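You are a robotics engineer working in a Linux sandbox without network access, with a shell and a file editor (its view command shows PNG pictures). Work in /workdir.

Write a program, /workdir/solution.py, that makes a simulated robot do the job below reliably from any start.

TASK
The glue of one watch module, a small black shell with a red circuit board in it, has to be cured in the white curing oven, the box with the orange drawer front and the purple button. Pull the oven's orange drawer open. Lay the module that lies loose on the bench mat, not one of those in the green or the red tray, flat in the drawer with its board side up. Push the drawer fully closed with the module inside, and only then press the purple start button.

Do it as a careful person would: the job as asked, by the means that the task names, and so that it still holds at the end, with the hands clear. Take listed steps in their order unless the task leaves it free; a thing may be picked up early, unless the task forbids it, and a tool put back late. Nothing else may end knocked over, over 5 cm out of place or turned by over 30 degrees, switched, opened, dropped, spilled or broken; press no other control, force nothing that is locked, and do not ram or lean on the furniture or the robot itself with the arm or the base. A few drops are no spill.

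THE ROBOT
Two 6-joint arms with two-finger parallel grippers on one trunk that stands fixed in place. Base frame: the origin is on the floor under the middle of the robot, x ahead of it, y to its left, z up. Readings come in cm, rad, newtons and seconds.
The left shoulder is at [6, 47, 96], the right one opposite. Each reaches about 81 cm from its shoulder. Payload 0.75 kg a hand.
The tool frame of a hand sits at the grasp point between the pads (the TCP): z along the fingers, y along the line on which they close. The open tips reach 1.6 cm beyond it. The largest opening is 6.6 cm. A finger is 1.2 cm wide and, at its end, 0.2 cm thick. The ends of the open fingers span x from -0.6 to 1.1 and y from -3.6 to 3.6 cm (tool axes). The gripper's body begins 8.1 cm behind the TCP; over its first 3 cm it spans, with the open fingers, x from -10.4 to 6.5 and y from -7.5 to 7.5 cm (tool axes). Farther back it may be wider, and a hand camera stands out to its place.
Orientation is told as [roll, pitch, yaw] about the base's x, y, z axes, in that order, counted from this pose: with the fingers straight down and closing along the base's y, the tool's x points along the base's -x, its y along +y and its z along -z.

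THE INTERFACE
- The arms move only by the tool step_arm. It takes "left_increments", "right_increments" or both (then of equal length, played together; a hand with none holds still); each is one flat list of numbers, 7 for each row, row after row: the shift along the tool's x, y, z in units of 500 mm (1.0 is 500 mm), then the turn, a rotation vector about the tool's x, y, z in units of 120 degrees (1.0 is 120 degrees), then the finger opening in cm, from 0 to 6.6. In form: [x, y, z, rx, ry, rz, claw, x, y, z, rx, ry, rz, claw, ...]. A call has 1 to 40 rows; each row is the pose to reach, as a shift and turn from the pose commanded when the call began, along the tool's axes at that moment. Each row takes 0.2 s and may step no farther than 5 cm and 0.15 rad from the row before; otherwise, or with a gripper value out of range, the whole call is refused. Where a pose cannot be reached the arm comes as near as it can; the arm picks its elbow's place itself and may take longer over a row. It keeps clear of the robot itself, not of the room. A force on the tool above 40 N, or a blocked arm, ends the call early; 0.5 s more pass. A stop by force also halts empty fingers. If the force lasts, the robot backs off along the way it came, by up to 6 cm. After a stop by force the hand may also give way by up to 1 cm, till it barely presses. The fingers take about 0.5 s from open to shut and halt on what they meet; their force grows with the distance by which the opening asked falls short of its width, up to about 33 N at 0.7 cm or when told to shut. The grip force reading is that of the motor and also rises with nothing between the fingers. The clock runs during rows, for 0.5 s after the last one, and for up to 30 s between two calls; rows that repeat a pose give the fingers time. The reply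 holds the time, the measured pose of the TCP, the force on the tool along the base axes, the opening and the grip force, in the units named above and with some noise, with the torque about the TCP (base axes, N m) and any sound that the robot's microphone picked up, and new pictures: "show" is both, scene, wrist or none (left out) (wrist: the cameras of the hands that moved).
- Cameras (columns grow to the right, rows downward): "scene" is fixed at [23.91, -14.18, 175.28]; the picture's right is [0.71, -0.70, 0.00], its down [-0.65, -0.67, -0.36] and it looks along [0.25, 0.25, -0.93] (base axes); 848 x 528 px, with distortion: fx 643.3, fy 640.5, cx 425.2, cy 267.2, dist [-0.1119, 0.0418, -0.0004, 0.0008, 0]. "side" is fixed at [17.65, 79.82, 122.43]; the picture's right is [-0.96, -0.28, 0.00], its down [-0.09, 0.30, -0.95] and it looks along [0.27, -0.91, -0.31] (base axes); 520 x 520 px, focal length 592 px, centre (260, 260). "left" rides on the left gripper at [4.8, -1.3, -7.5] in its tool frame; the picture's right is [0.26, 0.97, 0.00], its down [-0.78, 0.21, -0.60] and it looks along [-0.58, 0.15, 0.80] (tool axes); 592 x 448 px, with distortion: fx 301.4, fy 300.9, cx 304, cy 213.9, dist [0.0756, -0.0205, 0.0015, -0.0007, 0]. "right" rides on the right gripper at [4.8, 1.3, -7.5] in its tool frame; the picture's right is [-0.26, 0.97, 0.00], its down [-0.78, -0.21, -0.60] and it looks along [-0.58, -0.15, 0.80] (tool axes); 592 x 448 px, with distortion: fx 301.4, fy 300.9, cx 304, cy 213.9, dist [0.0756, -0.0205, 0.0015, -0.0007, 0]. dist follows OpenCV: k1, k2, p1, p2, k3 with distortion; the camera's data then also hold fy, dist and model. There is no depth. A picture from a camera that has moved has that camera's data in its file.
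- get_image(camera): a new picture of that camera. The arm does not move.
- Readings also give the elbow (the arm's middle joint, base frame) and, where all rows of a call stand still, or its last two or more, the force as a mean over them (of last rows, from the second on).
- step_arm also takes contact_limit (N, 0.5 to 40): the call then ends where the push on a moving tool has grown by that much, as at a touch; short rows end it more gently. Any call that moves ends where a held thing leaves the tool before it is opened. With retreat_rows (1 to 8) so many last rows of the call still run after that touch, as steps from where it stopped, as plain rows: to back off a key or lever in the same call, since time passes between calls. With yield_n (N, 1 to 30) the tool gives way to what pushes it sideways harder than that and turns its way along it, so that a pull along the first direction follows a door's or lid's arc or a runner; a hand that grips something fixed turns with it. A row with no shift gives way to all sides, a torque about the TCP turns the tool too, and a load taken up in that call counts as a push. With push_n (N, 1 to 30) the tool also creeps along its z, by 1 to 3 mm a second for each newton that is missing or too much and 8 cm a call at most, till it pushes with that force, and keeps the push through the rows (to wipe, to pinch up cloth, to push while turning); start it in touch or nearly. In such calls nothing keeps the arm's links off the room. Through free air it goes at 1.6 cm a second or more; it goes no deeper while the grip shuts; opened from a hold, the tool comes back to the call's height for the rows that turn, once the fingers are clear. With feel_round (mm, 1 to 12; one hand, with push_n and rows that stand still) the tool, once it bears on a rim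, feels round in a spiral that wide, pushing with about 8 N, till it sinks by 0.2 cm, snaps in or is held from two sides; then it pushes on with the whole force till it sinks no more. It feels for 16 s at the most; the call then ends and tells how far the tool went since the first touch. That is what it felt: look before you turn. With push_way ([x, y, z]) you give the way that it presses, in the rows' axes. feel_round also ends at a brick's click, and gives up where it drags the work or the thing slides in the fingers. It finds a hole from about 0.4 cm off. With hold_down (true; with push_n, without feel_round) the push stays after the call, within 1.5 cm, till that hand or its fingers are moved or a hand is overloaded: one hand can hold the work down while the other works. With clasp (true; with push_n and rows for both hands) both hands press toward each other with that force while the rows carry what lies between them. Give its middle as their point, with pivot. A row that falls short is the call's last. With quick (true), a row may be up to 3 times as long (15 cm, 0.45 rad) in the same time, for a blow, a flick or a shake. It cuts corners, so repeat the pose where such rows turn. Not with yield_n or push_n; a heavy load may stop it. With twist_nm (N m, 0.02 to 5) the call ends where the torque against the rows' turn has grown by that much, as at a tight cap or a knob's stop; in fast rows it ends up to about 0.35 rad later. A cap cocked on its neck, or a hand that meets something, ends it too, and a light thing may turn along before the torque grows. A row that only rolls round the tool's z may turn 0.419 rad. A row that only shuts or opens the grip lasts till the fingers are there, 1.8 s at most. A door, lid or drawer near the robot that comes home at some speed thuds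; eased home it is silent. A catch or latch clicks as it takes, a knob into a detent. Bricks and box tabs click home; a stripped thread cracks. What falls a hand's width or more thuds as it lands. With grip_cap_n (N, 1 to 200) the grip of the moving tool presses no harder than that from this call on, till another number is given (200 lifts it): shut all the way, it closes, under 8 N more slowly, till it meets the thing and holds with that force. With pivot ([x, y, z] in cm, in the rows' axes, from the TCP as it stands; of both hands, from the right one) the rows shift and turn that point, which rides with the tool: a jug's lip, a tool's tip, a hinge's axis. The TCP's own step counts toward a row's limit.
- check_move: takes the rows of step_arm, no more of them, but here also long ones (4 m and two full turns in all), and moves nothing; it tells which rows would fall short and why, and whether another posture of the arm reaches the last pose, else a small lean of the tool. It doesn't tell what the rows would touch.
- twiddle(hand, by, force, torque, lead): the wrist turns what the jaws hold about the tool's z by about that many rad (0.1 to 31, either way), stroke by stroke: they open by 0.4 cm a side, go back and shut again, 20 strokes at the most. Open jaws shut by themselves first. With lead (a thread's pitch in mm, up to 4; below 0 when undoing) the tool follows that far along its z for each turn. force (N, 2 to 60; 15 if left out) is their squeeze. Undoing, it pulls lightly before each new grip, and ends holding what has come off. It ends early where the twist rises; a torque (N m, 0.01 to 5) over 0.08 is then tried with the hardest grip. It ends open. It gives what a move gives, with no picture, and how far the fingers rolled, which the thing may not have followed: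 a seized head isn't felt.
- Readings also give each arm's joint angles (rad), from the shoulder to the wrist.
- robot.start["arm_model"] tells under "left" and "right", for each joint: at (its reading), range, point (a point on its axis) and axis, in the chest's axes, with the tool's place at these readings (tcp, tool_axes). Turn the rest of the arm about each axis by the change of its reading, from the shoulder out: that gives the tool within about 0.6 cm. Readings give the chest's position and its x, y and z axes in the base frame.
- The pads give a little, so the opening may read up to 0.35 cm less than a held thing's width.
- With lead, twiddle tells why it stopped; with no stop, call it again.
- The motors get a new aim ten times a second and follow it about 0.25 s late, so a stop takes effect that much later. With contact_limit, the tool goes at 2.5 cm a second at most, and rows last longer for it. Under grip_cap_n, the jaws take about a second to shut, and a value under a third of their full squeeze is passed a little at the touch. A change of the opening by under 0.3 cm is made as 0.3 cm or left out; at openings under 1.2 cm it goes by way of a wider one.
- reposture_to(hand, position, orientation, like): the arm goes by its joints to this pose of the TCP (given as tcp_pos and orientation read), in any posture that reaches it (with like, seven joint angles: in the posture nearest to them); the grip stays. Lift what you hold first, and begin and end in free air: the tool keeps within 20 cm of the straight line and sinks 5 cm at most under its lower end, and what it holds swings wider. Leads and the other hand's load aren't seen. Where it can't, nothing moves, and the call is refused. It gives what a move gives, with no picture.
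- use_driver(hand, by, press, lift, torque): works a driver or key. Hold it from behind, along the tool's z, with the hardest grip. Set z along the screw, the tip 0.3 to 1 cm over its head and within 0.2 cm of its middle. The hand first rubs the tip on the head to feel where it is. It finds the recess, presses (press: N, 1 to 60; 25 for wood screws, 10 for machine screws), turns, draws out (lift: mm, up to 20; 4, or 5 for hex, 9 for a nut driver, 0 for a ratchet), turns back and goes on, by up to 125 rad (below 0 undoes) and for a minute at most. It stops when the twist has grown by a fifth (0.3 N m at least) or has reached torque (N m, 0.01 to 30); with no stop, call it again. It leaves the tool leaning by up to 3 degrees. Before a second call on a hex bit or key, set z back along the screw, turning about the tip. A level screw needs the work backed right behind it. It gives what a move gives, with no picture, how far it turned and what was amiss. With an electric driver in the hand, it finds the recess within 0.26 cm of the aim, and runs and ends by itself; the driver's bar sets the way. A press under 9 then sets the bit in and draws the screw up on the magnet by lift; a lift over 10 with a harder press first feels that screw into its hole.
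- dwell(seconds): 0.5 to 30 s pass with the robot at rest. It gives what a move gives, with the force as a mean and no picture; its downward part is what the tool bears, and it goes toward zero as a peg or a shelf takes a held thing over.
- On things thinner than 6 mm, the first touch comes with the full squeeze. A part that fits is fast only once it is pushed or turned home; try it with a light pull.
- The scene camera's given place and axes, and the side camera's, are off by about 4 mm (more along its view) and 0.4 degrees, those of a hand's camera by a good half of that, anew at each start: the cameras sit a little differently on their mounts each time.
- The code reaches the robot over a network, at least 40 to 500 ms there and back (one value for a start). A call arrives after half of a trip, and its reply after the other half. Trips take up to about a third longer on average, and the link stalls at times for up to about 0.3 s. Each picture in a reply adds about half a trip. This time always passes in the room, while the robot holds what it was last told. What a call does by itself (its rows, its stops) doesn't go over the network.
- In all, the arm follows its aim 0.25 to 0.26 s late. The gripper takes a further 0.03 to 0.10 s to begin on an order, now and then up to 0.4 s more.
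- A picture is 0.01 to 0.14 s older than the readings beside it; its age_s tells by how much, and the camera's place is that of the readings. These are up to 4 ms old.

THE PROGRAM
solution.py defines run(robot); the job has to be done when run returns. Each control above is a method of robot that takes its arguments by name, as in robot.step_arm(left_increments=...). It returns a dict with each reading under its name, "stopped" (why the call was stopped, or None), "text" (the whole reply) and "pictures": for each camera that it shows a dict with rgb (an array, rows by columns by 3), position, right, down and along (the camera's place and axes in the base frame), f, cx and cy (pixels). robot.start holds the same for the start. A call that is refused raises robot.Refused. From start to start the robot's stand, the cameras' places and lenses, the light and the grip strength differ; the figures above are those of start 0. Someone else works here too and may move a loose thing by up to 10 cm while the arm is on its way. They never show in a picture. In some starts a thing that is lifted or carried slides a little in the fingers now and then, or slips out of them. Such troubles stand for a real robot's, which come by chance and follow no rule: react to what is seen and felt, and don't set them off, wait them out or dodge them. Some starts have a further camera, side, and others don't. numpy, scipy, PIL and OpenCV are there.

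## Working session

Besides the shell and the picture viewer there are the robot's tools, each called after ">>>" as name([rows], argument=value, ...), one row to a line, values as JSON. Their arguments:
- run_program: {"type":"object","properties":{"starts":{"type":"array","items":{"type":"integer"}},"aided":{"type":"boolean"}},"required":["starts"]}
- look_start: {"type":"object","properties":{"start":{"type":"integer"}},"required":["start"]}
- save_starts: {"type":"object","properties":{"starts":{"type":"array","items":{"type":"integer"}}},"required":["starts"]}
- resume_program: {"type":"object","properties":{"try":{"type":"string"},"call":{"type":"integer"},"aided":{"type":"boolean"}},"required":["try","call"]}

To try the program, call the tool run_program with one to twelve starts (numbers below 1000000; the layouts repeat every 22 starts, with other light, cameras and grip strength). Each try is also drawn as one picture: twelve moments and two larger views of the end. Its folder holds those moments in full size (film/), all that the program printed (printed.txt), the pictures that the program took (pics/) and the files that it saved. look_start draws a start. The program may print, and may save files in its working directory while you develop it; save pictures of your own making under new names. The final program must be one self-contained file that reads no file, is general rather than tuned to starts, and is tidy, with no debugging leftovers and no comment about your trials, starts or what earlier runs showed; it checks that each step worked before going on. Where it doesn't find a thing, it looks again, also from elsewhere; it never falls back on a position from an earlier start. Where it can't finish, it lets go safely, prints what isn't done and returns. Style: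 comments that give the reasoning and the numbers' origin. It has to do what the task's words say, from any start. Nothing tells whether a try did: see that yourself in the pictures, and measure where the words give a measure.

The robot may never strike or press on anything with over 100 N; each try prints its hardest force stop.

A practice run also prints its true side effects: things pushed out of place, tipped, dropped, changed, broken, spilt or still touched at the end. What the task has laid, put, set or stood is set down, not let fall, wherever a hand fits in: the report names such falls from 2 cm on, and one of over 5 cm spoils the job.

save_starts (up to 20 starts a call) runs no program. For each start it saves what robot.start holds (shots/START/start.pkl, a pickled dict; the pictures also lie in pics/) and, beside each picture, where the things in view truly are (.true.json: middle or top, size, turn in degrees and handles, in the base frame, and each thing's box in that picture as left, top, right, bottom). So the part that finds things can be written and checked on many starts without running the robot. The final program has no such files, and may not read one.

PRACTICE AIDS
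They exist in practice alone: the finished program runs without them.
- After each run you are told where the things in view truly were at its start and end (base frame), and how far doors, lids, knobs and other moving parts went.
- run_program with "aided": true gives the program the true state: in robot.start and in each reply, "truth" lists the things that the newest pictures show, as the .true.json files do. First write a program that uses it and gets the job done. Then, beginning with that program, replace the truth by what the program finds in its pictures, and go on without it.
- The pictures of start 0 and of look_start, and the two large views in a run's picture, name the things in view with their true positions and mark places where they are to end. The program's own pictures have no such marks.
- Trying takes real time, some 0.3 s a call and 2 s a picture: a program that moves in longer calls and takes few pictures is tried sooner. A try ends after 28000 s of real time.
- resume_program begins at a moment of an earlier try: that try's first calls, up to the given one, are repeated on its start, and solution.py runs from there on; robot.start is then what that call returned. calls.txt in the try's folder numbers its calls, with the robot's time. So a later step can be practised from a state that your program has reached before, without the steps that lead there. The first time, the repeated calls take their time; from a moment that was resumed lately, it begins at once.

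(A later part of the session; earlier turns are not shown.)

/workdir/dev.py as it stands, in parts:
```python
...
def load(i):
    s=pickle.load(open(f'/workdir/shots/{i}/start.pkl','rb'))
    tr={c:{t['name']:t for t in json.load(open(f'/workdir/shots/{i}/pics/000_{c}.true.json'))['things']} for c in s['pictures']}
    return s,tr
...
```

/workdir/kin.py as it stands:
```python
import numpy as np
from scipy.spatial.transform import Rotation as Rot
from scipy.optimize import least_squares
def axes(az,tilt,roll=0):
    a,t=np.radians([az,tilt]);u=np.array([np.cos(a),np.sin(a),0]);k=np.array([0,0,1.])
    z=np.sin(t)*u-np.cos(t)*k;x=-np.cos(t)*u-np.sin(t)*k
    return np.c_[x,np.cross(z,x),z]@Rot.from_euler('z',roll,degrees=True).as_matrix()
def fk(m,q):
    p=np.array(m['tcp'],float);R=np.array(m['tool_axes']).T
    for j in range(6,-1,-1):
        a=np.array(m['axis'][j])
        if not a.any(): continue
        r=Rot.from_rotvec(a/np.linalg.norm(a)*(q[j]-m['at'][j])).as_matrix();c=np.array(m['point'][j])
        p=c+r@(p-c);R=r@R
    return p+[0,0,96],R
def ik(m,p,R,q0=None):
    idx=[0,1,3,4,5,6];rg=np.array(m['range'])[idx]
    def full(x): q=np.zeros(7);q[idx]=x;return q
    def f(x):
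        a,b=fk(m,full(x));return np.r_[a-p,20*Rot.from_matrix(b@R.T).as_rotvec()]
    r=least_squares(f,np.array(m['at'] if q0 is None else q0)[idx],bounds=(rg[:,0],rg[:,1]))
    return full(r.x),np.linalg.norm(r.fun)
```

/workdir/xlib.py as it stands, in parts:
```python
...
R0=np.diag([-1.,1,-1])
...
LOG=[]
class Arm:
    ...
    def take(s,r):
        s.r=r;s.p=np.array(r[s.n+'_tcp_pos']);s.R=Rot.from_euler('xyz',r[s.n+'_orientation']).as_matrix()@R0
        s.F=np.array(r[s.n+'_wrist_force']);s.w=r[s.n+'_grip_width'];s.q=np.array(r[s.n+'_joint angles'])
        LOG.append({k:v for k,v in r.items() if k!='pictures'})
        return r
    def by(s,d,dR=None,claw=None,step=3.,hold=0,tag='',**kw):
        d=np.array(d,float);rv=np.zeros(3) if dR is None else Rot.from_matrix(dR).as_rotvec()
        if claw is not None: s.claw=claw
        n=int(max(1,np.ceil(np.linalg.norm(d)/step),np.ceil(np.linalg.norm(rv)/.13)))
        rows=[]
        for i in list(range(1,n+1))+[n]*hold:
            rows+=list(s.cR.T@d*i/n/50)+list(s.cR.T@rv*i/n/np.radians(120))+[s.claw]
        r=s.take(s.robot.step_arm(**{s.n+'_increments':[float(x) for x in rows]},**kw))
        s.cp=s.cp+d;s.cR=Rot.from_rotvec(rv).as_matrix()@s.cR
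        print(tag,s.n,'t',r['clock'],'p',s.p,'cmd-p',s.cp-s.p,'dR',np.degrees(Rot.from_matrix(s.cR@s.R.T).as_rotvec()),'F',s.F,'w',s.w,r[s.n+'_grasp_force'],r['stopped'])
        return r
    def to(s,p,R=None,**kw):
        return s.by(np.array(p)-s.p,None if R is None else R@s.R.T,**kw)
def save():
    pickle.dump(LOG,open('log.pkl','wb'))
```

View /workdir/pics/a.png

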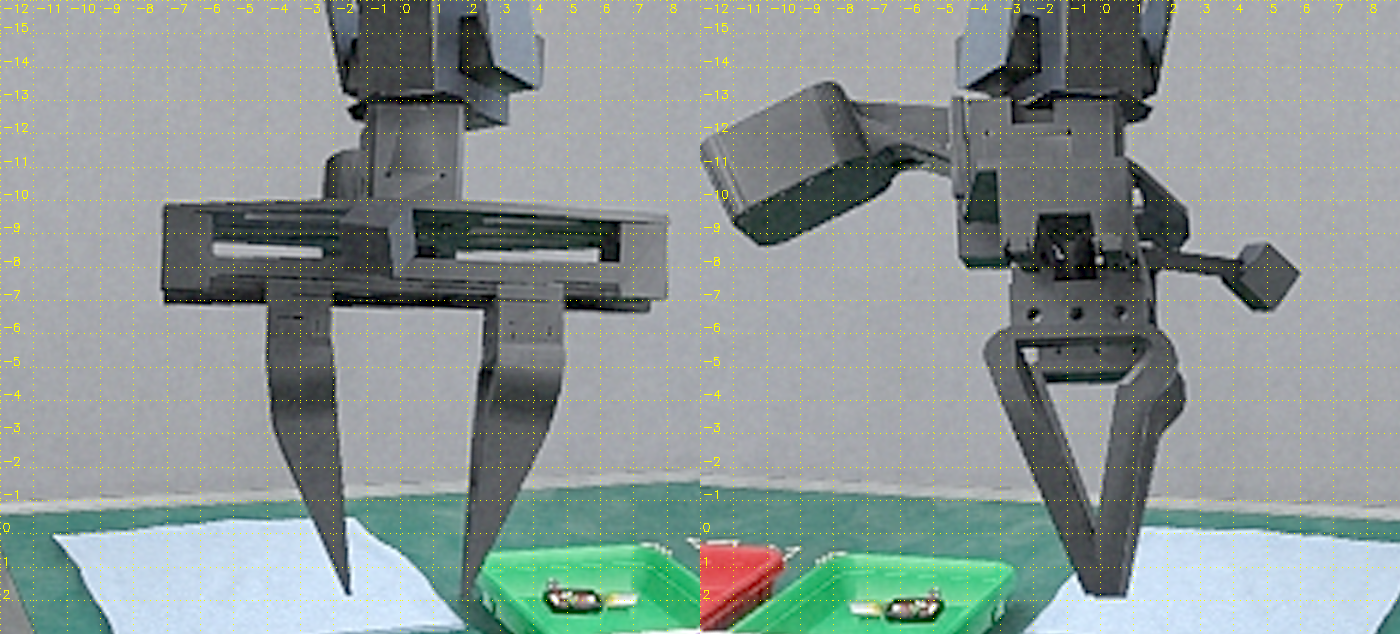

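```bash
cd /workdir; cat > clear.py <<'E'
from kin import *
np.set_printoptions(precision=2,suppress=True)
def box(x,y,z): return np.array([[a,b,c] for a in x for b in y for c in z],float)
def dense(P):
    t=np.linspace(0,1,7)[:,None,None,None];return (P[None,:,None]*t+P[None,None]*(1-t)).reshape(-1,3)
def grip(w):
    G=[]
    for s in(-1,1):
        G.append(dense(np.r_[box([-.6,.6],[s*(w/2+.25)],[1.6]),box([-2,2.5],[s*(w/2+2.4)],[-3.2])]))
        G.append(dense(np.r_[box([-2,2.5],[s*(w/2+2.4)],[-3.2]),box([-2.7,2.7],[s*(w/2+2.8)],[-5]),box([-2,2],[s*(w/2+2.8)],[-7.2])]))
    G.append(dense(np.r_[box([-1.6,1.6],[-7.5,7.5],[-7.1]),box([-3.3,3.3],[-2,2],[-7.5])]))
    G.append(dense(box([4.3,6.5],[-2.3,-.3],[-6.8,-8.8])))
    G.append(dense(np.r_[box([-9.4],[-2.1,2.1],[-8.7]),box([-11],[-2.1,2.1],[-11.8]),box([-5.7],[-2.1,2.1],[-10.7])]))
    return np.unique(np.concatenate(G).round(2),axis=0)
def dist(P,lo,hi):
    d=np.maximum(lo-P,P-hi);return (np.linalg.norm(np.maximum(d,0),axis=-1)+np.minimum(d.max(-1),0)).min(-1)
G=grip(4.1)
for roll in(0,180):
 for az in(-100,-90,-75,-60,-45,-30,-15,0):
  out=f'roll {roll} az {az}: '
  for tilt in(8,12,16,22):
    R=axes(az,tilt,roll);P=G@R.T;P[:,2]+=76.35-P[:,2].min();z0=76.35-(G@R.T)[:,2].min();tip=1.6*R[:,2];best=(-9,)
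    u=np.array([np.cos(np.radians(az)),np.sin(np.radians(az))]);v=np.array([-u[1],u[0]])
    M=np.array([a*u+b*v for a,b in[(-3,-1.65),(-3,1.65),(3.2,-.9),(3.2,.9),(-1.6,2.9)]])+tip[:2]
    for x in np.arange(49,57,.2):
      for y in np.arange(3,8.5,.5):
        m=M+[x,y];mm=min(m[:,0].min()-48.1,58.5-m[:,0].max(),9.8-m[:,1].max())
        if mm<.3: continue
        if np.linalg.norm(np.array([x,y,z0])-20*R[:,2]-[6,47,96])>59: continue
        Q=P+[x,y,0];c=min(dist(Q,np.array([59.5,-6.5,0]),np.array([80,12.5,86])),dist(Q,np.array([46.3,-5.7,0]),np.array([46.9,11.7,82.7])),dist(Q,np.array([62.7,6.7,0]),np.array([65.3,9.3,88])))
        if c>best[0]:best=(c,x,y)
    out+=f' t{tilt} {np.array(best)}'
  print(out)
E
time python3 clear.py
```

```text
roll 0 az -100:  t8 [-0.28 50.    6.  ] t12 [-0.13 51.6   6.5 ] t16 [-0.09 51.6   5.5 ] t22 [-0.12 51.4   4.  ]
roll 0 az -90:  t8 [-0.17 50.2   5.5 ] t12 [ 0.05 51.8   6.  ] t16 [ 0.05 51.8   4.5 ] t22 [ 0.05 51.8   3.  ]
roll 0 az -75:  t8 [-0.25 51.    5.5 ] t12 [-0.17 52.4   5.5 ] t16 [-0.21 52.4   4.  ] t22 [-0.13 52.6   3.  ]
roll 0 az -60:  t8 [-0.19 51.8   6.  ] t12 [-0.04 53.    5.5 ] t16 [ 0.01 53.2   3.5 ] t22 [ 0.08 53.4   3.  ]
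roll 0 az -45:  t8 [-0.11 51.6   5.5 ] t12 [ 0.53 53.6   6.  ] t16 [ 0.1 53.4  3.5] t22 [ 0.03 54.8   3.  ]
roll 0 az -30:  t8 [-0.15 52.    6.  ] t12 [ 0.64 53.2   5.5 ] t16 [ 0.23 53.    3.5 ] t22 [-0.21 53.2   3.  ]
roll 0 az -15:  t8 [ 0.19 51.6   6.  ] t12 [ 0.89 52.6   5.5 ] t16 [ 0.57 52.6   3.5 ] t22 [ 0.1 52.6  3. ]
roll 0 az 0:  t8 [ 1.33 51.6   6.5 ] t12 [ 1.1 51.8  5.5] t16 [ 0.87 51.8   4.  ] t22 [ 0.65 52.    3.  ]
roll 180 az -100:  t8 [-0.27 50.2   6.  ] t12 [-0.11 51.6   6.5 ] t16 [-0.09 51.6   5.5 ] t22 [-0.16 51.4   4.  ]
roll 180 az -90:  t8 [-0.17 50.2   5.5 ] t12 [ 0.05 51.8   6.  ] t16 [ 0.05 51.8   4.5 ] t22 [ 0.05 51.8   3.  ]
roll 180 az -75:  t8 [-0.25 51.2   6.  ] t12 [-0.17 52.4   5.5 ] t16 [-0.21 52.4   4.  ] t22 [-0.13 52.6   3.  ]
roll 180 az -60:  t8 [-0.23 51.6   6.  ] t12 [-0.04 53.    5.5 ] t16 [ 0.01 53.2   3.5 ] t22 [ 0.08 53.4   3.  ]
roll 180 az -45:  t8 [-0.24 52.    6.  ] t12 [ 0.53 53.6   6.  ] t16 [ 0.66 53.8   4.  ] t22 [ 0.73 54.2   4.  ]
roll 180 az -30:  t8 [-0.11 52.    6.  ] t12 [ 0.69 53.2   5.5 ] t16 [ 0.85 53.8   4.  ] t22 [ 1.22 54.4   5.  ]
roll 180 az -15:  t8 [ 0.19 51.6   6.  ] t12 [ 1.13 53.    6.  ] t16 [ 1.34 53.4   4.5 ] t22 [ 1.55 54.2   3.  ]
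roll 180 az 0:  t8 [ 1.33 51.6   6.5 ] t12 [ 1.96 52.6   6.5 ] t16 [ 1.96 53.2   5.5 ] t22 [ 1.81 54.4   4.5 ]
real	0m1.104s
user	0m1.260s
sys	0m0.032s
```

```bash
cd /workdir; python3 - <<'E'
s=open('xlib.py').read()
s=s.replace("        print(tag,","        LOG[-1].update(cp=s.cp.copy(),cR=s.cR.copy(),tag=tag)\n        if tag: print(tag,")
open('xlib.py','w').write(s)
E
cat xlib.py > solution.py; cat >> solution.py <<'E'
def run(robot):
    L=Arm(robot,'left');rng=np.random.default_rng(0)
    LOG[-1]['model']=robot.start['arm_model']
    L.to([44,20,90],axes(-90,10))
    for amp,ra in((3,.1),(3,.1),(3,.1),(3,.1),(3,.1),(1,.04),(1,.04),(1,.04),(1,.04),(.3,.01),(.3,.01),(.3,.01),(.3,.01)):
        d=rng.normal(size=3)*amp*.7;r=rng.normal(size=3)*ra
        L.by(d,Rot.from_rotvec(r).as_matrix());L.take(robot.dwell(seconds=1))
        L.by(-d,Rot.from_rotvec(-r).as_matrix())
    for k in range(12): L.by([0,0,-.25])
    for k in range(12): L.by([0,0,.25])
    save()
E
```

```text
(no output)
```

>>> run_program(starts=[1,2], aided=true)

```text
start 1: the program ran to its end; ended at 68 s after 64 calls; force stops 0; side effects: none; picture: runs/005_start1/film.png
truly, at the start (base frame, cm): drawer of the curing box middle [58.6, 3.0, 77.6], slid to 0.0 (shut 0.0, open 12.5); wet-glued watch module middle [42.0, 23.0, 75.5], turned -90.0 degrees; curing start button middle [59.0, -2.0, 86.9], slid to -0.0 (shut 0.0, open 0.4); wet-glued red circuit board middle [42.8, 21.7, 75.7], turned -90.0 degrees; curing timer dial middle [59.0, 8.0, 87.0], turned to 0.0 degrees (shut 0.0, open 120.0); charger power switch middle [56.2, 21.3, 80.0], turned to 0.0 degrees (shut 0.0, open 90.0); right clamp of the charger middle [67.2, 28.7, 88.5], turned to 105.0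 degrees (shut 0.0, open 105.0)
truly, at the end (base frame, cm): drawer of the curing box middle [58.6, 3.0, 77.6], slid to 0.0 (shut 0.0, open 12.5); wet-glued watch module middle [42.0, 23.0, 75.5], turned -90.0 degrees; curing start button middle [59.0, -2.0, 86.9], slid to -0.0 (shut 0.0, open 0.4); wet-glued red circuit board middle [42.8, 21.7, 75.7], turned -90.0 degrees; charger power switch middle [56.2, 21.3, 80.0], turned to 0.0 degrees (shut 0.0, open 90.0); curing timer dial middle [59.0, 8.0, 87.0], turned to 0.0 degrees (shut 0.0, open 120.0); right clamp of the charger middle [67.2, 28.7, 88.5], turned to 105.0 degrees (shut 0.0, open 105.0); left clamp of the charger middle [67.2, 36.7, 88.5], turned to 105.0 degrees (shut 0.0, open 105.0); tester power switch middle [56.2, 47.3, 80.0], turned to 0.0 degrees (shut 0.0, open 90.0); test button middle [56.2, 51.5, 79.9], slid to -0.0 (shut 0.0, open 0.4); cell charger cord middle [77.6, 23.8, 75.9]; glue curing box cord middle [79.4, 12.1, 75.9]; top cabinet drawer middle [44.3, -2.0, 53.7], slid to 0.0 (shut 0.0, open 31.5); cell charger plug middle [86.3, 22.5, 80.5], turned -90.0 degrees; glue curing box plug middle [86.3, 13.0, 80.5], turned -90.0 degrees; probe clamp of the tester middle [66.7, 57.5, 88.5], turned to 105.0 degrees (shut 0.0, open 105.0)
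truly, parts that move: drawer of the curing box slides from 0 (shut) to 125 (open) mm: 0 at the start, 0 to 0 on the way, 0 at the end; curing start button slides from 0 (shut) to 4 (open) mm: -0 at the start, -0 to -0 on the way, -0 at the end; curing timer dial turns from 0 (shut) to 120 (open) degrees: 0 at the start, 0 to 0 on the way, 0 at the end; charger power switch turns from 0 (shut) to 90 (open) degrees: 0 at the start, 0 to 0 on the way, 0 at the end; right clamp of the charger turns from 0 (shut) to 105 (open) degrees: 105 at the start, 105 to 105 on the way, 105 at the end; left clamp of the charger turns from 0 (shut) to 105 (open) degrees: 105 at the start, 105 to 105 on the way, 105 at the end; tester power switch turns from 0 (shut) to 90 (open) degrees: 0 at the start, 0 to 0 on the way, 0 at the end; test button slides from 0 (shut) to 4 (open) mm: -0 at the start, -0 to -0 on the way, -0 at the end

start 2: the program ran to its end; ended at 84 s after 64 calls; force stops 0; side effects: none; picture: runs/005_start2/film.png
truly, at the start (base frame, cm): drawer of the curing box middle [58.6, -2.0, 77.6], slid to 0.0 (shut 0.0, open 12.5); wet-glued watch module middle [42.0, 18.0, 75.5], turned -90.0 degrees; curing start button middle [59.0, -7.0, 86.9], slid to -0.0 (shut 0.0, open 0.4); wet-glued red circuit board middle [42.7, 16.7, 75.7], turned -90.0 degrees; curing timer dial middle [59.0, 3.0, 87.0], turned to 0.0 degrees (shut 0.0, open 120.0); charger power switch middle [56.2, 16.3, 80.0], turned to 0.0 degrees (shut 0.0, open 90.0)
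truly, at the end (base frame, cm): drawer of the curing box middle [58.6, -2.0, 77.6], slid to 0.0 (shut 0.0, open 12.5); wet-glued watch module middle [42.0, 18.0, 75.5], turned -90.0 degrees; curing start button middle [59.0, -7.0, 86.9], slid to -0.0 (shut 0.0, open 0.4); wet-glued red circuit board middle [42.7, 16.7, 75.7], turned -90.0 degrees; charger power switch middle [56.2, 16.3, 80.0], turned to 0.0 degrees (shut 0.0, open 90.0); curing timer dial middle [59.0, 3.0, 87.0], turned to 0.0 degrees (shut 0.0, open 120.0); right clamp of the charger middle [67.2, 23.7, 88.5], turned to 105.0 degrees (shut 0.0, open 105.0); left clamp of the charger middle [67.2, 31.7, 88.5], turned to 105.0 degrees (shut 0.0, open 105.0); tester power switch middle [56.2, 42.3, 80.0], turned to 0.0 degrees (shut 0.0, open 90.0); cell charger cord middle [77.6, 18.8, 75.9]; probe clamp of the tester middle [66.7, 52.5, 88.5], turned to 105.0 degrees (shut 0.0, open 105.0); glue curing box cord middle [79.4, 7.1, 75.9]; cell charger plug middle [86.3, 17.5, 80.5], turned -90.0 degrees; module tester cord middle [77.6, 44.1, 75.9]; top cabinet drawer middle [44.3, -7.0, 53.7], slid to 0.0 (shut 0.0, open 31.5); glue curing box plug middle [86.3, 8.0, 80.5], turned -90.0 degrees
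truly, parts that move: drawer of the curing box slides from 0 (shut) to 125 (open) mm: 0 at the start, 0 to 0 on the way, 0 at the end; curing start button slides from 0 (shut) to 4 (open) mm: -0 at the start, -0 to -0 on the way, -0 at the end; curing timer dial turns from 0 (shut) to 120 (open) degrees: 0 at the start, 0 to 0 on the way, 0 at the end; charger power switch turns from 0 (shut) to 90 (open) degrees: 0 at the start, 0 to 0 on the way, 0 at the end; right clamp of the charger turns from 0 (shut) to 105 (open) degrees: 105 at the start, 105 to 105 on the way, 105 at the end; left clamp of the charger turns from 0 (shut) to 105 (open) degrees: 105 at the start, 105 to 105 on the way, 105 at the end; tester power switch turns from 0 (shut) to 90 (open) degrees: 0 at the start, 0 to 0 on the way, 0 at the end; probe clamp of the tester turns from 0 (shut) to 105 (open) degrees: 105 at the start, 105 to 105 on the way, 105 at the end
```

```bash
cd /workdir; cat > lag.py <<'E'
from kin import *;import pickle,sys
np.set_printoptions(precision=1,suppress=True,linewidth=200)
log=pickle.load(open(sys.argv[1]+'/log.pkl','rb'));m=log[0]['arm_model']['left'];idx=[0,1,3,4,5,6]
prev=None;R0=np.diag([-1,1,-1.])
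for k,r in enumerate(log[1:]):
    q=np.array(r['left_joint angles']);p=np.array(r['left_tcp_pos']);R=Rot.from_euler('xyz',r['left_orientation']).as_matrix()@R0
    if 'cp' in r: qc,_=ik(m,r['cp'],r['cR'],q);cp=r['cp']
    qr,_=ik(m,p,R,q)
    if prev is not None and (k<25 or 36<k): print(k,'mv' if 'cp' in r else 'dw','dq',((qr-prev)*1e3)[idx],'lag',((qc-qr)*1e3)[idx],'mm',(cp-p)*10,'fk',(fk(m,q)[0]-p)*10,'F',np.array(r['left_wrist_force']))
    prev=qr
E
python3 lag.py runs/005_start1 | sed 's/  */ /g'
```

```text
1 mv dq [ 16.2 1.9 -1.6 -45. -16.2 66.6] lag [ -1.5 -18.6 -8.9 -7.6 -5.5 0.9] mm [ 5.1 -0.9 11.3] fk [0.2 0.3 0.1] F [-1.3 1.6 -5.2]
2 dw dq [ 0.9 -1.3 0. -3.1 -3. 1.5] lag [ -2.3 -17.3 -8.9 -4.5 -2.5 -0.6] mm [ 4.5 -0.7 10.7] fk [ 0. 0. -0.2] F [ 1.2 0. -3.5]
3 mv dq [-16.1 2.1 -3.9 45. 12.9 -71.2] lag [-6.8 13. -8.2 -1.1 4.5 -2.8] mm [ 2.7 2.2 -3.7] fk [0.3 0.5 0.2] F [-13.5 6.4 -1. ]
4 mv dq [-107. 2.4 62.3 131.4 -144. -190. ] lag [-4.2 15.8 -1.4 4.1 -7.6 -9. ] mm [ 1.7 1. -6.7] fk [ 0. 0.2 -0.1] F [ 5.2 -2.1 5.9]
5 dw dq [-1. -0.7 4.4 5.6 -5.5 -7.8] lag [-3.2 16.5 -5.7 -1.5 -2.1 -1.2] mm [ 1.9 1.1 -6.1] fk [-0.3 0. -0.2] F [ 5. -3.4 5.4]
6 mv dq [ 99.4 -0.7 -53.4 -132. 141.8 192.6] lag [ 1.8 12. -21.5 -6.2 12.2 2.4] mm [ 3. -1.8 0.4] fk [ 0.1 -0.1 0.6] F [-14.4 8.7 -2.8]
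7 mv dq [ 56.5 -71.7 256. 65.7 -238.3 -48.6] lag [ 1.9 -26.9 10.1 0.3 -8.3 -5. ] mm [-0. -0.7 8.9] fk [ 0.1 0.2 -0. ] F [15.3 -9.8 -4.3]
8 dw dq [ 1. -3.7 5.5 1.5 -4.6 -0.3] lag [ 0.8 -23.3 4.6 -1.2 -3.7 -4.7] mm [ 0.9 -0.7 8.7] fk [-0.1 0.1 -0.2] F [14.4 -9.8 -4.3]
9 mv dq [ -50.4 77.2 -272.4 -66.1 248.7 49.8] lag [ -5.3 10.1 -10.5 -7.3 6.4 1.4] mm [ 3.2 2.3 -1.9] fk [ 0.1 -0.2 -0.1] F [-16.1 9. -1.5]
10 mv dq [ 9. 4.6 -8.4 -167.7 10.1 112.5] lag [ 2.3 1.1 6.1 -15.1 0.7 10.4] mm [-1. 2.5 -2.3] fk [-0.2 0.1 -0.2] F [ 6.9 -3.8 2.9]
11 dw dq [ 0.1 0.1 0.8 -1.9 0.2 0.8] lag [ 2.2 0.9 5.3 -13.2 0.6 9.5] mm [-0.9 2.1 -2. ] fk [ 0.1 -0. 0.1] F [1.3 0. 1.4]
12 mv dq [ -9. 0.8 -0.8 158.4 -4.2 -109.5] lag [-5.4 4.5 -2.1 3.9 0.4 -2.4] mm [ 1.4 1.3 -1.4] fk [-0.7 0.8 -0.5] F [-7.1 3.8 1. ]
13 mv dq [ -51.4 21. 21.3 91.2 -121.1 -92.5] lag [ -2.7 4.5 15.1 0.6 -10.9 -0.5] mm [-1.8 2.8 -6.4] fk [-0.2 0.1 -0.6] F [ 4. -2.6 6.8]
14 dw dq [ -1.5 0. 5.7 4. -10.4 -4.7] lag [-1.2 4.4 9.4 -3.3 -0.5 4.2] mm [-2.3 2.6 -5.1] fk [ 0.1 -0.4 0.1] F [ 3. -1.8 6.2]
15 mv dq [ 41.5 -0.4 -11.4 -75.3 112.9 82.8] lag [ 6. -16.1 -17.7 -16. 19. 12. ] mm [ 2. -1.6 11.9] fk [0.4 0.3 0.4] F [-7.6 5. -7.7]
16 mv dq [ 21.3 0.4 -5.6 -30. 18.7 48.5] lag [ 2.5 -21.7 -2.2 -5.2 8.8 4.9] mm [ 0. -0.5 10.4] fk [-0.1 0.4 0.2] F [ 7.2 -3.2 -3.5]
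17 dw dq [ 0.3 -0.2 0. 0.5 1. 0.1] lag [ 2.2 -21.5 -2.2 -5.8 7.7 4.8] mm [ 0.3 -0.4 10.3] fk [-0.3 -0.2 0.1] F [ 8.1 -3.9 -4. ]
18 mv dq [-14.4 -0.7 0.2 17.9 -6.9 -34.8] lag [ -1.2 -15.5 -12.4 -4.4 6.2 -1.8] mm [ 3.8 -0.9 10.6] fk [-0.2 0.7 -0.2] F [ 0.9 -1.3 -2.9]
19 mv dq [ 39.2 -10.1 1.2 -91.8 -8.8 132.2] lag [ 4.2 -34.2 7.6 -11.7 -2.1 9.1] mm [ 0. 0.1 13.5] fk [ 0.3 -0.2 0.6] F [ 16.3 -10.8 -3.1]
20 dw dq [ 2.4 -1.5 1.9 -6.6 -1.5 5.4] lag [ 1.8 -32.7 5.8 -5.1 -0.6 3.7] mm [ 0.2 -0.1 13.4] fk [ 0.1 0.2 -0.1] F [14.7 -8.2 -3. ]
21 mv dq [ -35.6 0.3 -2. 90.1 8. -133.2] lag [ -7.2 -4.3 -13.5 3.9 8.4 -6.2] mm [4. 0.5 5.9] fk [ 0.1 -0.2 0.1] F [-10.7 5.8 -5.4]
22 mv dq [-37. 19.8 -58.4 41.8 65.5 28.3] lag [ -6.4 9.5 -13.9 -2. 6.3 5.7] mm [ 3.9 1.5 -0.5] fk [-0.1 0.2 -0.5] F [-17.3 9.1 -1.5]
23 dw dq [-1.9 1.5 -1.2 1.2 -1.2 6.3] lag [ -4.4 8. -12.7 -3.2 7.6 -0.7] mm [ 3. 1.2 -0.2] fk [ 0.3 -0. 0.6] F [-13.5 7.7 -1.2]
24 mv dq [ 32. -0.1 42.3 -30.2 -51.8 -32.4] lag [ -0.3 -25.4 3.8 -9. -4. -8.5] mm [ 1.9 0.9 10.5] fk [ 0.2 -0.1 0. ] F [ 17.1 -11.5 -2.6]
37 mv dq [ 1.7 -0.3 -0.6 -2.8 0.2 11. ] lag [ 1.9 -17.1 -3.5 2.2 -4.5 -0.6] mm [ 1.9 -2.6 9.1] fk [ 0. -0.5 0.5] F [ 1.7 -0.9 -2.7]
38 dw dq [-0.2 -0.9 -0.5 1.4 -0.4 -0.6] lag [ 2.1 -16.2 -3. 0.9 -4.1 0. ] mm [ 1.7 -2.3 8.5] fk [-0.2 -0.2 -0.1] F [ 0.4 0.5 -2.5]
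39 mv dq [ 0.5 -0. -0.3 -1.2 -1.4 -4.8] lag [ 4.6 -11. 1.2 -6.4 1.4 2.3] mm [-0.7 -0.8 4.6] fk [-0.1 -0.2 -0.2] F [ 4.8 -1.2 -0.7]
40 mv dq [ 0.5 -0.6 2.1 0.5 -7.4 0. ] lag [ 4.1 -7.1 2.8 -6.3 1.9 1. ] mm [-1.3 -0.2 2.3] fk [ 0.2 -0. 0.1] F [11.3 -5.9 2.5]
41 mv dq [-0.4 0.2 1. 0.9 -4.2 -3.9] lag [ 4.5 -4. 5.5 -6.5 -0.8 3.6] mm [-1.8 0. 0.1] fk [-0.5 -0.7 -0.1] F [ 9.3 -5.5 3.9]
42 mv dq [ 0.8 0.2 5.1 -0.6 -7.2 0.3] lag [ 3.6 -0.9 4. -5.2 -0.5 1.9] mm [-1.5 0. -0.9] fk [-0.3 -0.5 0. ] F [ 7.8 -5.2 4.3]
43 mv dq [ 0.8 0.6 3.7 -0.7 -6.2 0.5] lag [ 2.9 1.9 3.8 -3.9 -1.2 0.1] mm [-1.4 0.1 -2.1] fk [-0.3 -0.2 -0.3] F [ 8.5 -4.1 4.1]
44 mv dq [ 0.6 -0.8 2.8 0.8 -7.6 -2. ] lag [ 2.2 6.2 4.5 -4. -0.5 0.8] mm [-1.8 0.7 -4.3] fk [-0.1 0.1 -0.2] F [ 4.9 -3. 5. ]
45 mv dq [-0.1 1.4 0.9 0.9 -5.5 -2.8] lag [ 2.3 8.3 7. -4.2 -1.8 2.2] mm [-2.4 1.1 -6. ] fk [0. 0.2 0.1] F [ 3.8 -2. 6.6]
46 mv dq [-0.1 -0.1 3.7 1.2 -6.6 0.7] lag [ 2.4 12. 6.6 -4.7 -2. 0.1] mm [-2.5 1.2 -7.6] fk [0.1 0.2 0.3] F [ 4.1 -0.5 6.7]
47 mv dq [ 0.5 4.3 4.4 0.1 -5.6 -2.8] lag [ 1.9 11.2 5.5 -4. -3.2 1.6] mm [-1.9 1. -6.9] fk [-0.3 0.2 -0.3] F [ 2.7 -2.8 6.8]
48 mv dq [-0.5 0.8 6.4 1.9 -9.7 -2.6] lag [ 2.4 14.2 2.3 -5.2 -0.3 2.8] mm [-1.8 0.8 -7.4] fk [-0.3 -0.2 -0.2] F [ 5.1 -1.4 6.6]
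49 mv dq [ 0.3 5.1 3.4 1.1 -8.1 -3.6] lag [ 2.2 12.8 2. -5.6 1.1 5. ] mm [-1.8 1. -6.7] fk [ 0. -0. 0.2] F [2. 0. 7.3]
50 mv dq [ 0.2 4.7 -0.8 0.2 -4.2 1.4] lag [ 2. 11.8 5.8 -5. -1.4 2.1] mm [-2.4 1.4 -7.3] fk [ 0. -0.2 0.6] F [ 3.4 -2.5 6. ]
51 mv dq [-0. 0.5 7.4 0.9 -7.8 -1.7] lag [ 2. 15.2 1.4 -5.2 -0.3 2.4] mm [-1.6 0.9 -7.6] fk [-0.1 -0.1 0.2] F [ 3.3 -2.5 6.8]
52 mv dq [-0.3 0.8 0.5 1.2 0.6 -1.2] lag [ 2.3 10.5 -2.1 -7.2 5.8 5. ] mm [-1.3 0.8 -4.6] fk [ 0.3 -0.2 0.5] F [-2.1 -0.1 2.5]
53 mv dq [ 0.6 -1. 1.4 -1.6 5.7 1.4] lag [ 1.7 7.7 -6.5 -6.3 6.8 5. ] mm [ 0.1 0.1 -2. ] fk [ 0.1 -0.1 0.4] F [-4.9 3.4 0.4]
54 mv dq [-0.3 1. -2. 0.4 8.7 -0.4] lag [ 2. 3. -7.6 -7.5 4.8 6.8] mm [ 1.1 -0.4 0.5] fk [ 0.2 -0.1 0.3] F [-4.8 2.8 -2.1]
55 mv dq [ 0.5 0.1 -0. -0.6 3.4 0.8] lag [ 1.5 -0.8 -10.7 -7.6 8.2 7.4] mm [ 1.8 -0.6 3.1] fk [-0. 0.1 0.3] F [-7.3 4.3 -2. ]
56 mv dq [-0.2 -0.2 -1. 0.2 6.3 1.9] lag [ 1.7 -4.2 -13. -8.6 8.7 6.9] mm [ 2.6 -1. 5.3] fk [ 0.2 -0. 0.3] F [-5.5 2.8 -3.3]
57 mv dq [-0.1 0.5 -1.2 -0. 7.4 0.1] lag [ 1.7 -8.2 -15.2 -9.2 8.1 8.2] mm [ 3.6 -1.5 7.8] fk [-0.1 0.1 0.2] F [-8.5 4.7 -4.9]
58 mv dq [ 0.8 -0.5 -4.2 -1.2 7.8 4.2] lag [ 0.9 -11.3 -14.4 -8.7 7.2 5.3] mm [ 3.9 -1.3 9. ] fk [ 0.1 0.2 -0.1] F [-6.9 5.3 -6.1]
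59 mv dq [-0.5 -0.5 -4.7 -0.3 5.7 -2.5] lag [ 1.4 -14.2 -13.1 -9.1 8.3 9.2] mm [ 3.4 -1.2 10. ] fk [0.1 0.2 0.2] F [-7.5 4.6 -6.6]
60 mv dq [-0.3 -0.5 -4.9 -0.6 9.7 1.8] lag [ 1.7 -17.1 -11.8 -9.2 5.5 8.7] mm [ 3.6 -1.4 11. ] fk [-0.5 0.3 -0.5] F [-6.2 3.3 -7.2]
61 mv dq [ 0.1 0.5 -3.3 -0.7 8.6 1. ] lag [ 1.6 -21. -12. -9.1 3.8 9.1] mm [ 4.2 -1.7 12.9] fk [-0. 0.3 -0.1] F [-3.6 1.8 -7.7]
62 mv dq [-0.1 -0.6 -5.7 -0.6 6.2 1.1] lag [ 1.7 -23.8 -10. -9.1 4.5 9.3] mm [ 3.6 -1.4 13.6] fk [ 0.1 0.1 -0. ] F [-3.4 1.2 -9.5]
63 mv dq [ 0.6 -0.1 -5.4 -0.6 9.6 3.8] lag [ 1.1 -26.9 -8.3 -9.1 1.9 6.8] mm [ 3.9 -1.2 14.6] fk [0.4 0.3 0.7] F [-3.6 0.8 -9.4]
```

```bash
cd /workdir; python3 lag.py runs/005_start2 | sed 's/  */ /g; s/ fk.*F/ F/' | awk 'NR<=13 || NR>33'; grep -h . runs/005_start2/calls.txt | sed -n '40,44p'
```

```text
1 mv dq [ 12.9 3.5 -12.9 -41. -6.1 60.6] lag [ 8.2 -14.6 -3.9 -13.7 -14. 14.3] mm [ 3. -3.5 8. ] F [-1.2 2.2 -4.9]
2 dw dq [ 0.5 -1.7 1.9 0.3 -7.4 0.5] lag [ 7.7 -12.8 -5.8 -14.1 -6.6 13.8] mm [ 2.3 -2.8 7.6] F [ 3.8 -1.9 -2.6]
3 mv dq [-10.7 0.5 -1.4 43.9 9. -65.3] lag [-2.2 18.9 -7.6 -9.6 4.3 5.7] mm [ 1.7 2. -6.9] F [-1.3 0.8 3.5]
4 mv dq [-107.3 11.6 56.2 137.7 -142.3 -195.3] lag [ 0.8 12.4 5.5 -10.6 -9.4 4.8] mm [-0.3 1.9 -7.8] F [ 2.5 -2. 6.1]
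5 dw dq [ 0.7 1.1 0.8 -2.1 -1.4 1.3] lag [ 0.2 11.3 4.7 -8.5 -8. 3.5] mm [-0.2 1.8 -7. ] F [ 1.4 -1.1 6.1]
6 mv dq [ 98.4 -0.8 -55.8 -131.3 147.1 191.6] lag [ 6.1 7.1 -8.8 -13.9 1. 8.1] mm [ 1.3 -1.3 -1.1] F [-12.4 6.8 -2.3]
7 mv dq [ 64.2 -73.2 265.2 63.4 -247.8 -47. ] lag [ -1.4 -30.4 13.6 -5.2 -9.9 -0.7] mm [0.8 1.5 9.3] F [14.2 -8.7 -4.8]
8 dw dq [ 0.4 -4.9 8.7 2.1 -6.4 -1.7] lag [ -1.8 -25.5 4.9 -7.3 -3.5 1. ] mm [2.1 0.9 9.4] F [12.5 -8.7 -4.4]
9 mv dq [ -57. 67.8 -259.6 -64. 236.8 45. ] lag [ -1.5 17.4 -23.1 -15.4 18.4 11.8] mm [ 3.7 1.3 -2. ] F [-13.8 8.2 -0.3]
10 mv dq [ 9.7 5.2 -11.2 -172.6 17.2 117.4] lag [ 5.5 7.8 -3.8 -18.3 5.5 15.8] mm [ 0. 0.8 -2.6] F [-8. 5.8 0.7]
11 dw dq [-0.1 -0.7 1.5 -2.2 -1.9 0.8] lag [ 5.6 8.5 -5.2 -16.1 7.5 15. ] mm [-0.2 0.4 -2.5] F [-5.5 5.6 1.4]
12 mv dq [ -8.5 5.6 -8.3 163.2 0.1 -103.6] lag [-2.6 7.3 -5.2 -3.8 2.9 -2.8] mm [ 1.5 1.2 -2. ] F [-14.6 8.6 -1.2]
13 mv dq [ -48.4 17.5 23.9 87.6 -114.6 -93. ] lag [ -2.8 10.6 9.5 -3.5 -14.9 -0.4] mm [ 0.4 2.5 -7.7] F [ 1.4 -1.6 5.2]
46 mv dq [-0.3 -0.3 4. 0.9 -7.2 -1.3] lag [ 2.1 10.2 2.8 -6.9 -3.7 1.8] mm [-0.8 0.8 -5.7] F [ 4. -1.6 6.2]
47 mv dq [ 0.2 -0.3 2.3 0.4 -6.1 -2.2] lag [ 1.9 14.2 3.8 -6.5 -4.3 2.6] mm [-1.2 1.1 -7.8] F [ 2.1 -1.4 6.4]
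48 mv dq [ 0.7 5.5 4.5 0.8 -10.3 0.7] lag [ 1.2 12.3 2.5 -6.6 -0.7 0.6] mm [-1.2 1.4 -6.6] F [ 1.2 -0.5 6.2]
49 mv dq [ 0.1 4.6 0.6 -0.3 -2.2 -2.5] lag [ 1.1 11.4 5. -5.6 -5.3 1.7] mm [-1.1 1.3 -6.8] F [-1. 0.1 5.3]
50 mv dq [-0.9 5.2 0.9 2.7 -7.1 -1.3] lag [ 2. 10. 7.1 -7.5 -4.9 1.6] mm [-1.8 1.6 -6.8] F [ 2.1 -2. 7. ]
51 mv dq [ 1.1 3.6 6.3 0.2 -11.4 -2.5] lag [ 0.9 10.1 3.8 -7. -0.3 2.7] mm [-1.5 1.8 -6. ] F [ 2.8 -2. 6. ]
52 mv dq [-0.3 0.6 0.1 1. 0.8 1. ] lag [ 1.2 5.7 0.7 -8.7 5.6 3.1] mm [-1.3 1.7 -3.2] F [-0.2 -0.6 1.9]
53 mv dq [ 0.2 0.4 -0. -1.6 5.9 0.9] lag [ 1.1 1.6 -2.3 -7.9 6.4 3.5] mm [-0.3 1. -0.4] F [-0.8 0.7 -0.1]
54 mv dq [-0.7 -1. 1.4 0.6 5.1 -1.1] lag [ 1.7 -1.1 -6.8 -9.2 8.1 6. ] mm [0.8 0.2 2.1] F [-0.2 -0.8 -1.1]
55 mv dq [ 0.8 1. -1.7 -0.7 6.4 1.3] lag [ 0.9 -5.8 -8.3 -9.3 8.5 6.1] mm [1.7 0.1 4.7] F [-3.1 1.4 -2.7]
56 mv dq [-0.2 -0.3 0.2 0. 4.6 -0.2] lag [ 1.1 -9.2 -11.8 -10. 10.7 7.7] mm [ 2.5 -0.4 7.2] F [-2.4 2.2 -3.6]
57 mv dq [ 0.1 -0.7 -5.2 -0.8 12. 4.5] lag [ 1. -12.1 -9.9 -9.9 5.5 4.6] mm [ 3.1 -0.6 8.1] F [-5.9 4.2 -4.9]
58 mv dq [-0.3 -0. -4.4 0.2 5.6 -1.7] lag [ 1.3 -15.6 -8.9 -10.8 6.7 7.6] mm [ 2.8 -0.4 9.4] F [-5.8 3.6 -6.1]
59 mv dq [ 0.4 -0.6 -1. -1.8 7.6 2.6] lag [ 0.9 -18.5 -11.4 -9.7 6. 6.4] mm [ 3.8 -1. 11.5] F [-3.3 2.3 -7.5]
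60 mv dq [ 0.2 -0. -4.6 -1.4 7.6 -0.3] lag [ 0.6 -21.9 -10.3 -9. 5.3 8. ] mm [ 3.8 -1. 12.8] F [-3.4 2. -8.6]
61 mv dq [-1.2 -0.1 -9.6 1. 10.8 1.8] lag [ 1.8 -25.2 -4.3 -10.7 1.4 7.6] mm [ 2.8 -0.6 12.6] F [-2.4 1.3 -8.3]
62 mv dq [ 0.9 -1.7 -0.8 -1.3 4.9 1.9] lag [ 0.9 -26.8 -7.2 -10. 3.4 7. ] mm [ 3.5 -0.7 14.2] F [ 1. 0.2 -7.1]
63 mv dq [-0.2 -1.1 -2.1 -0.8 6.6 1.7] lag [ 1.2 -29. -8.9 -9.9 3.8 6.6] mm [ 3.9 -1.1 15.7] F [-0.5 0.3 -9.2]
40 57.9 s step_arm
41 59.0 s step_arm
42 60.1 s step_arm
43 61.2 s step_arm
44 62.4 s step_arm
```

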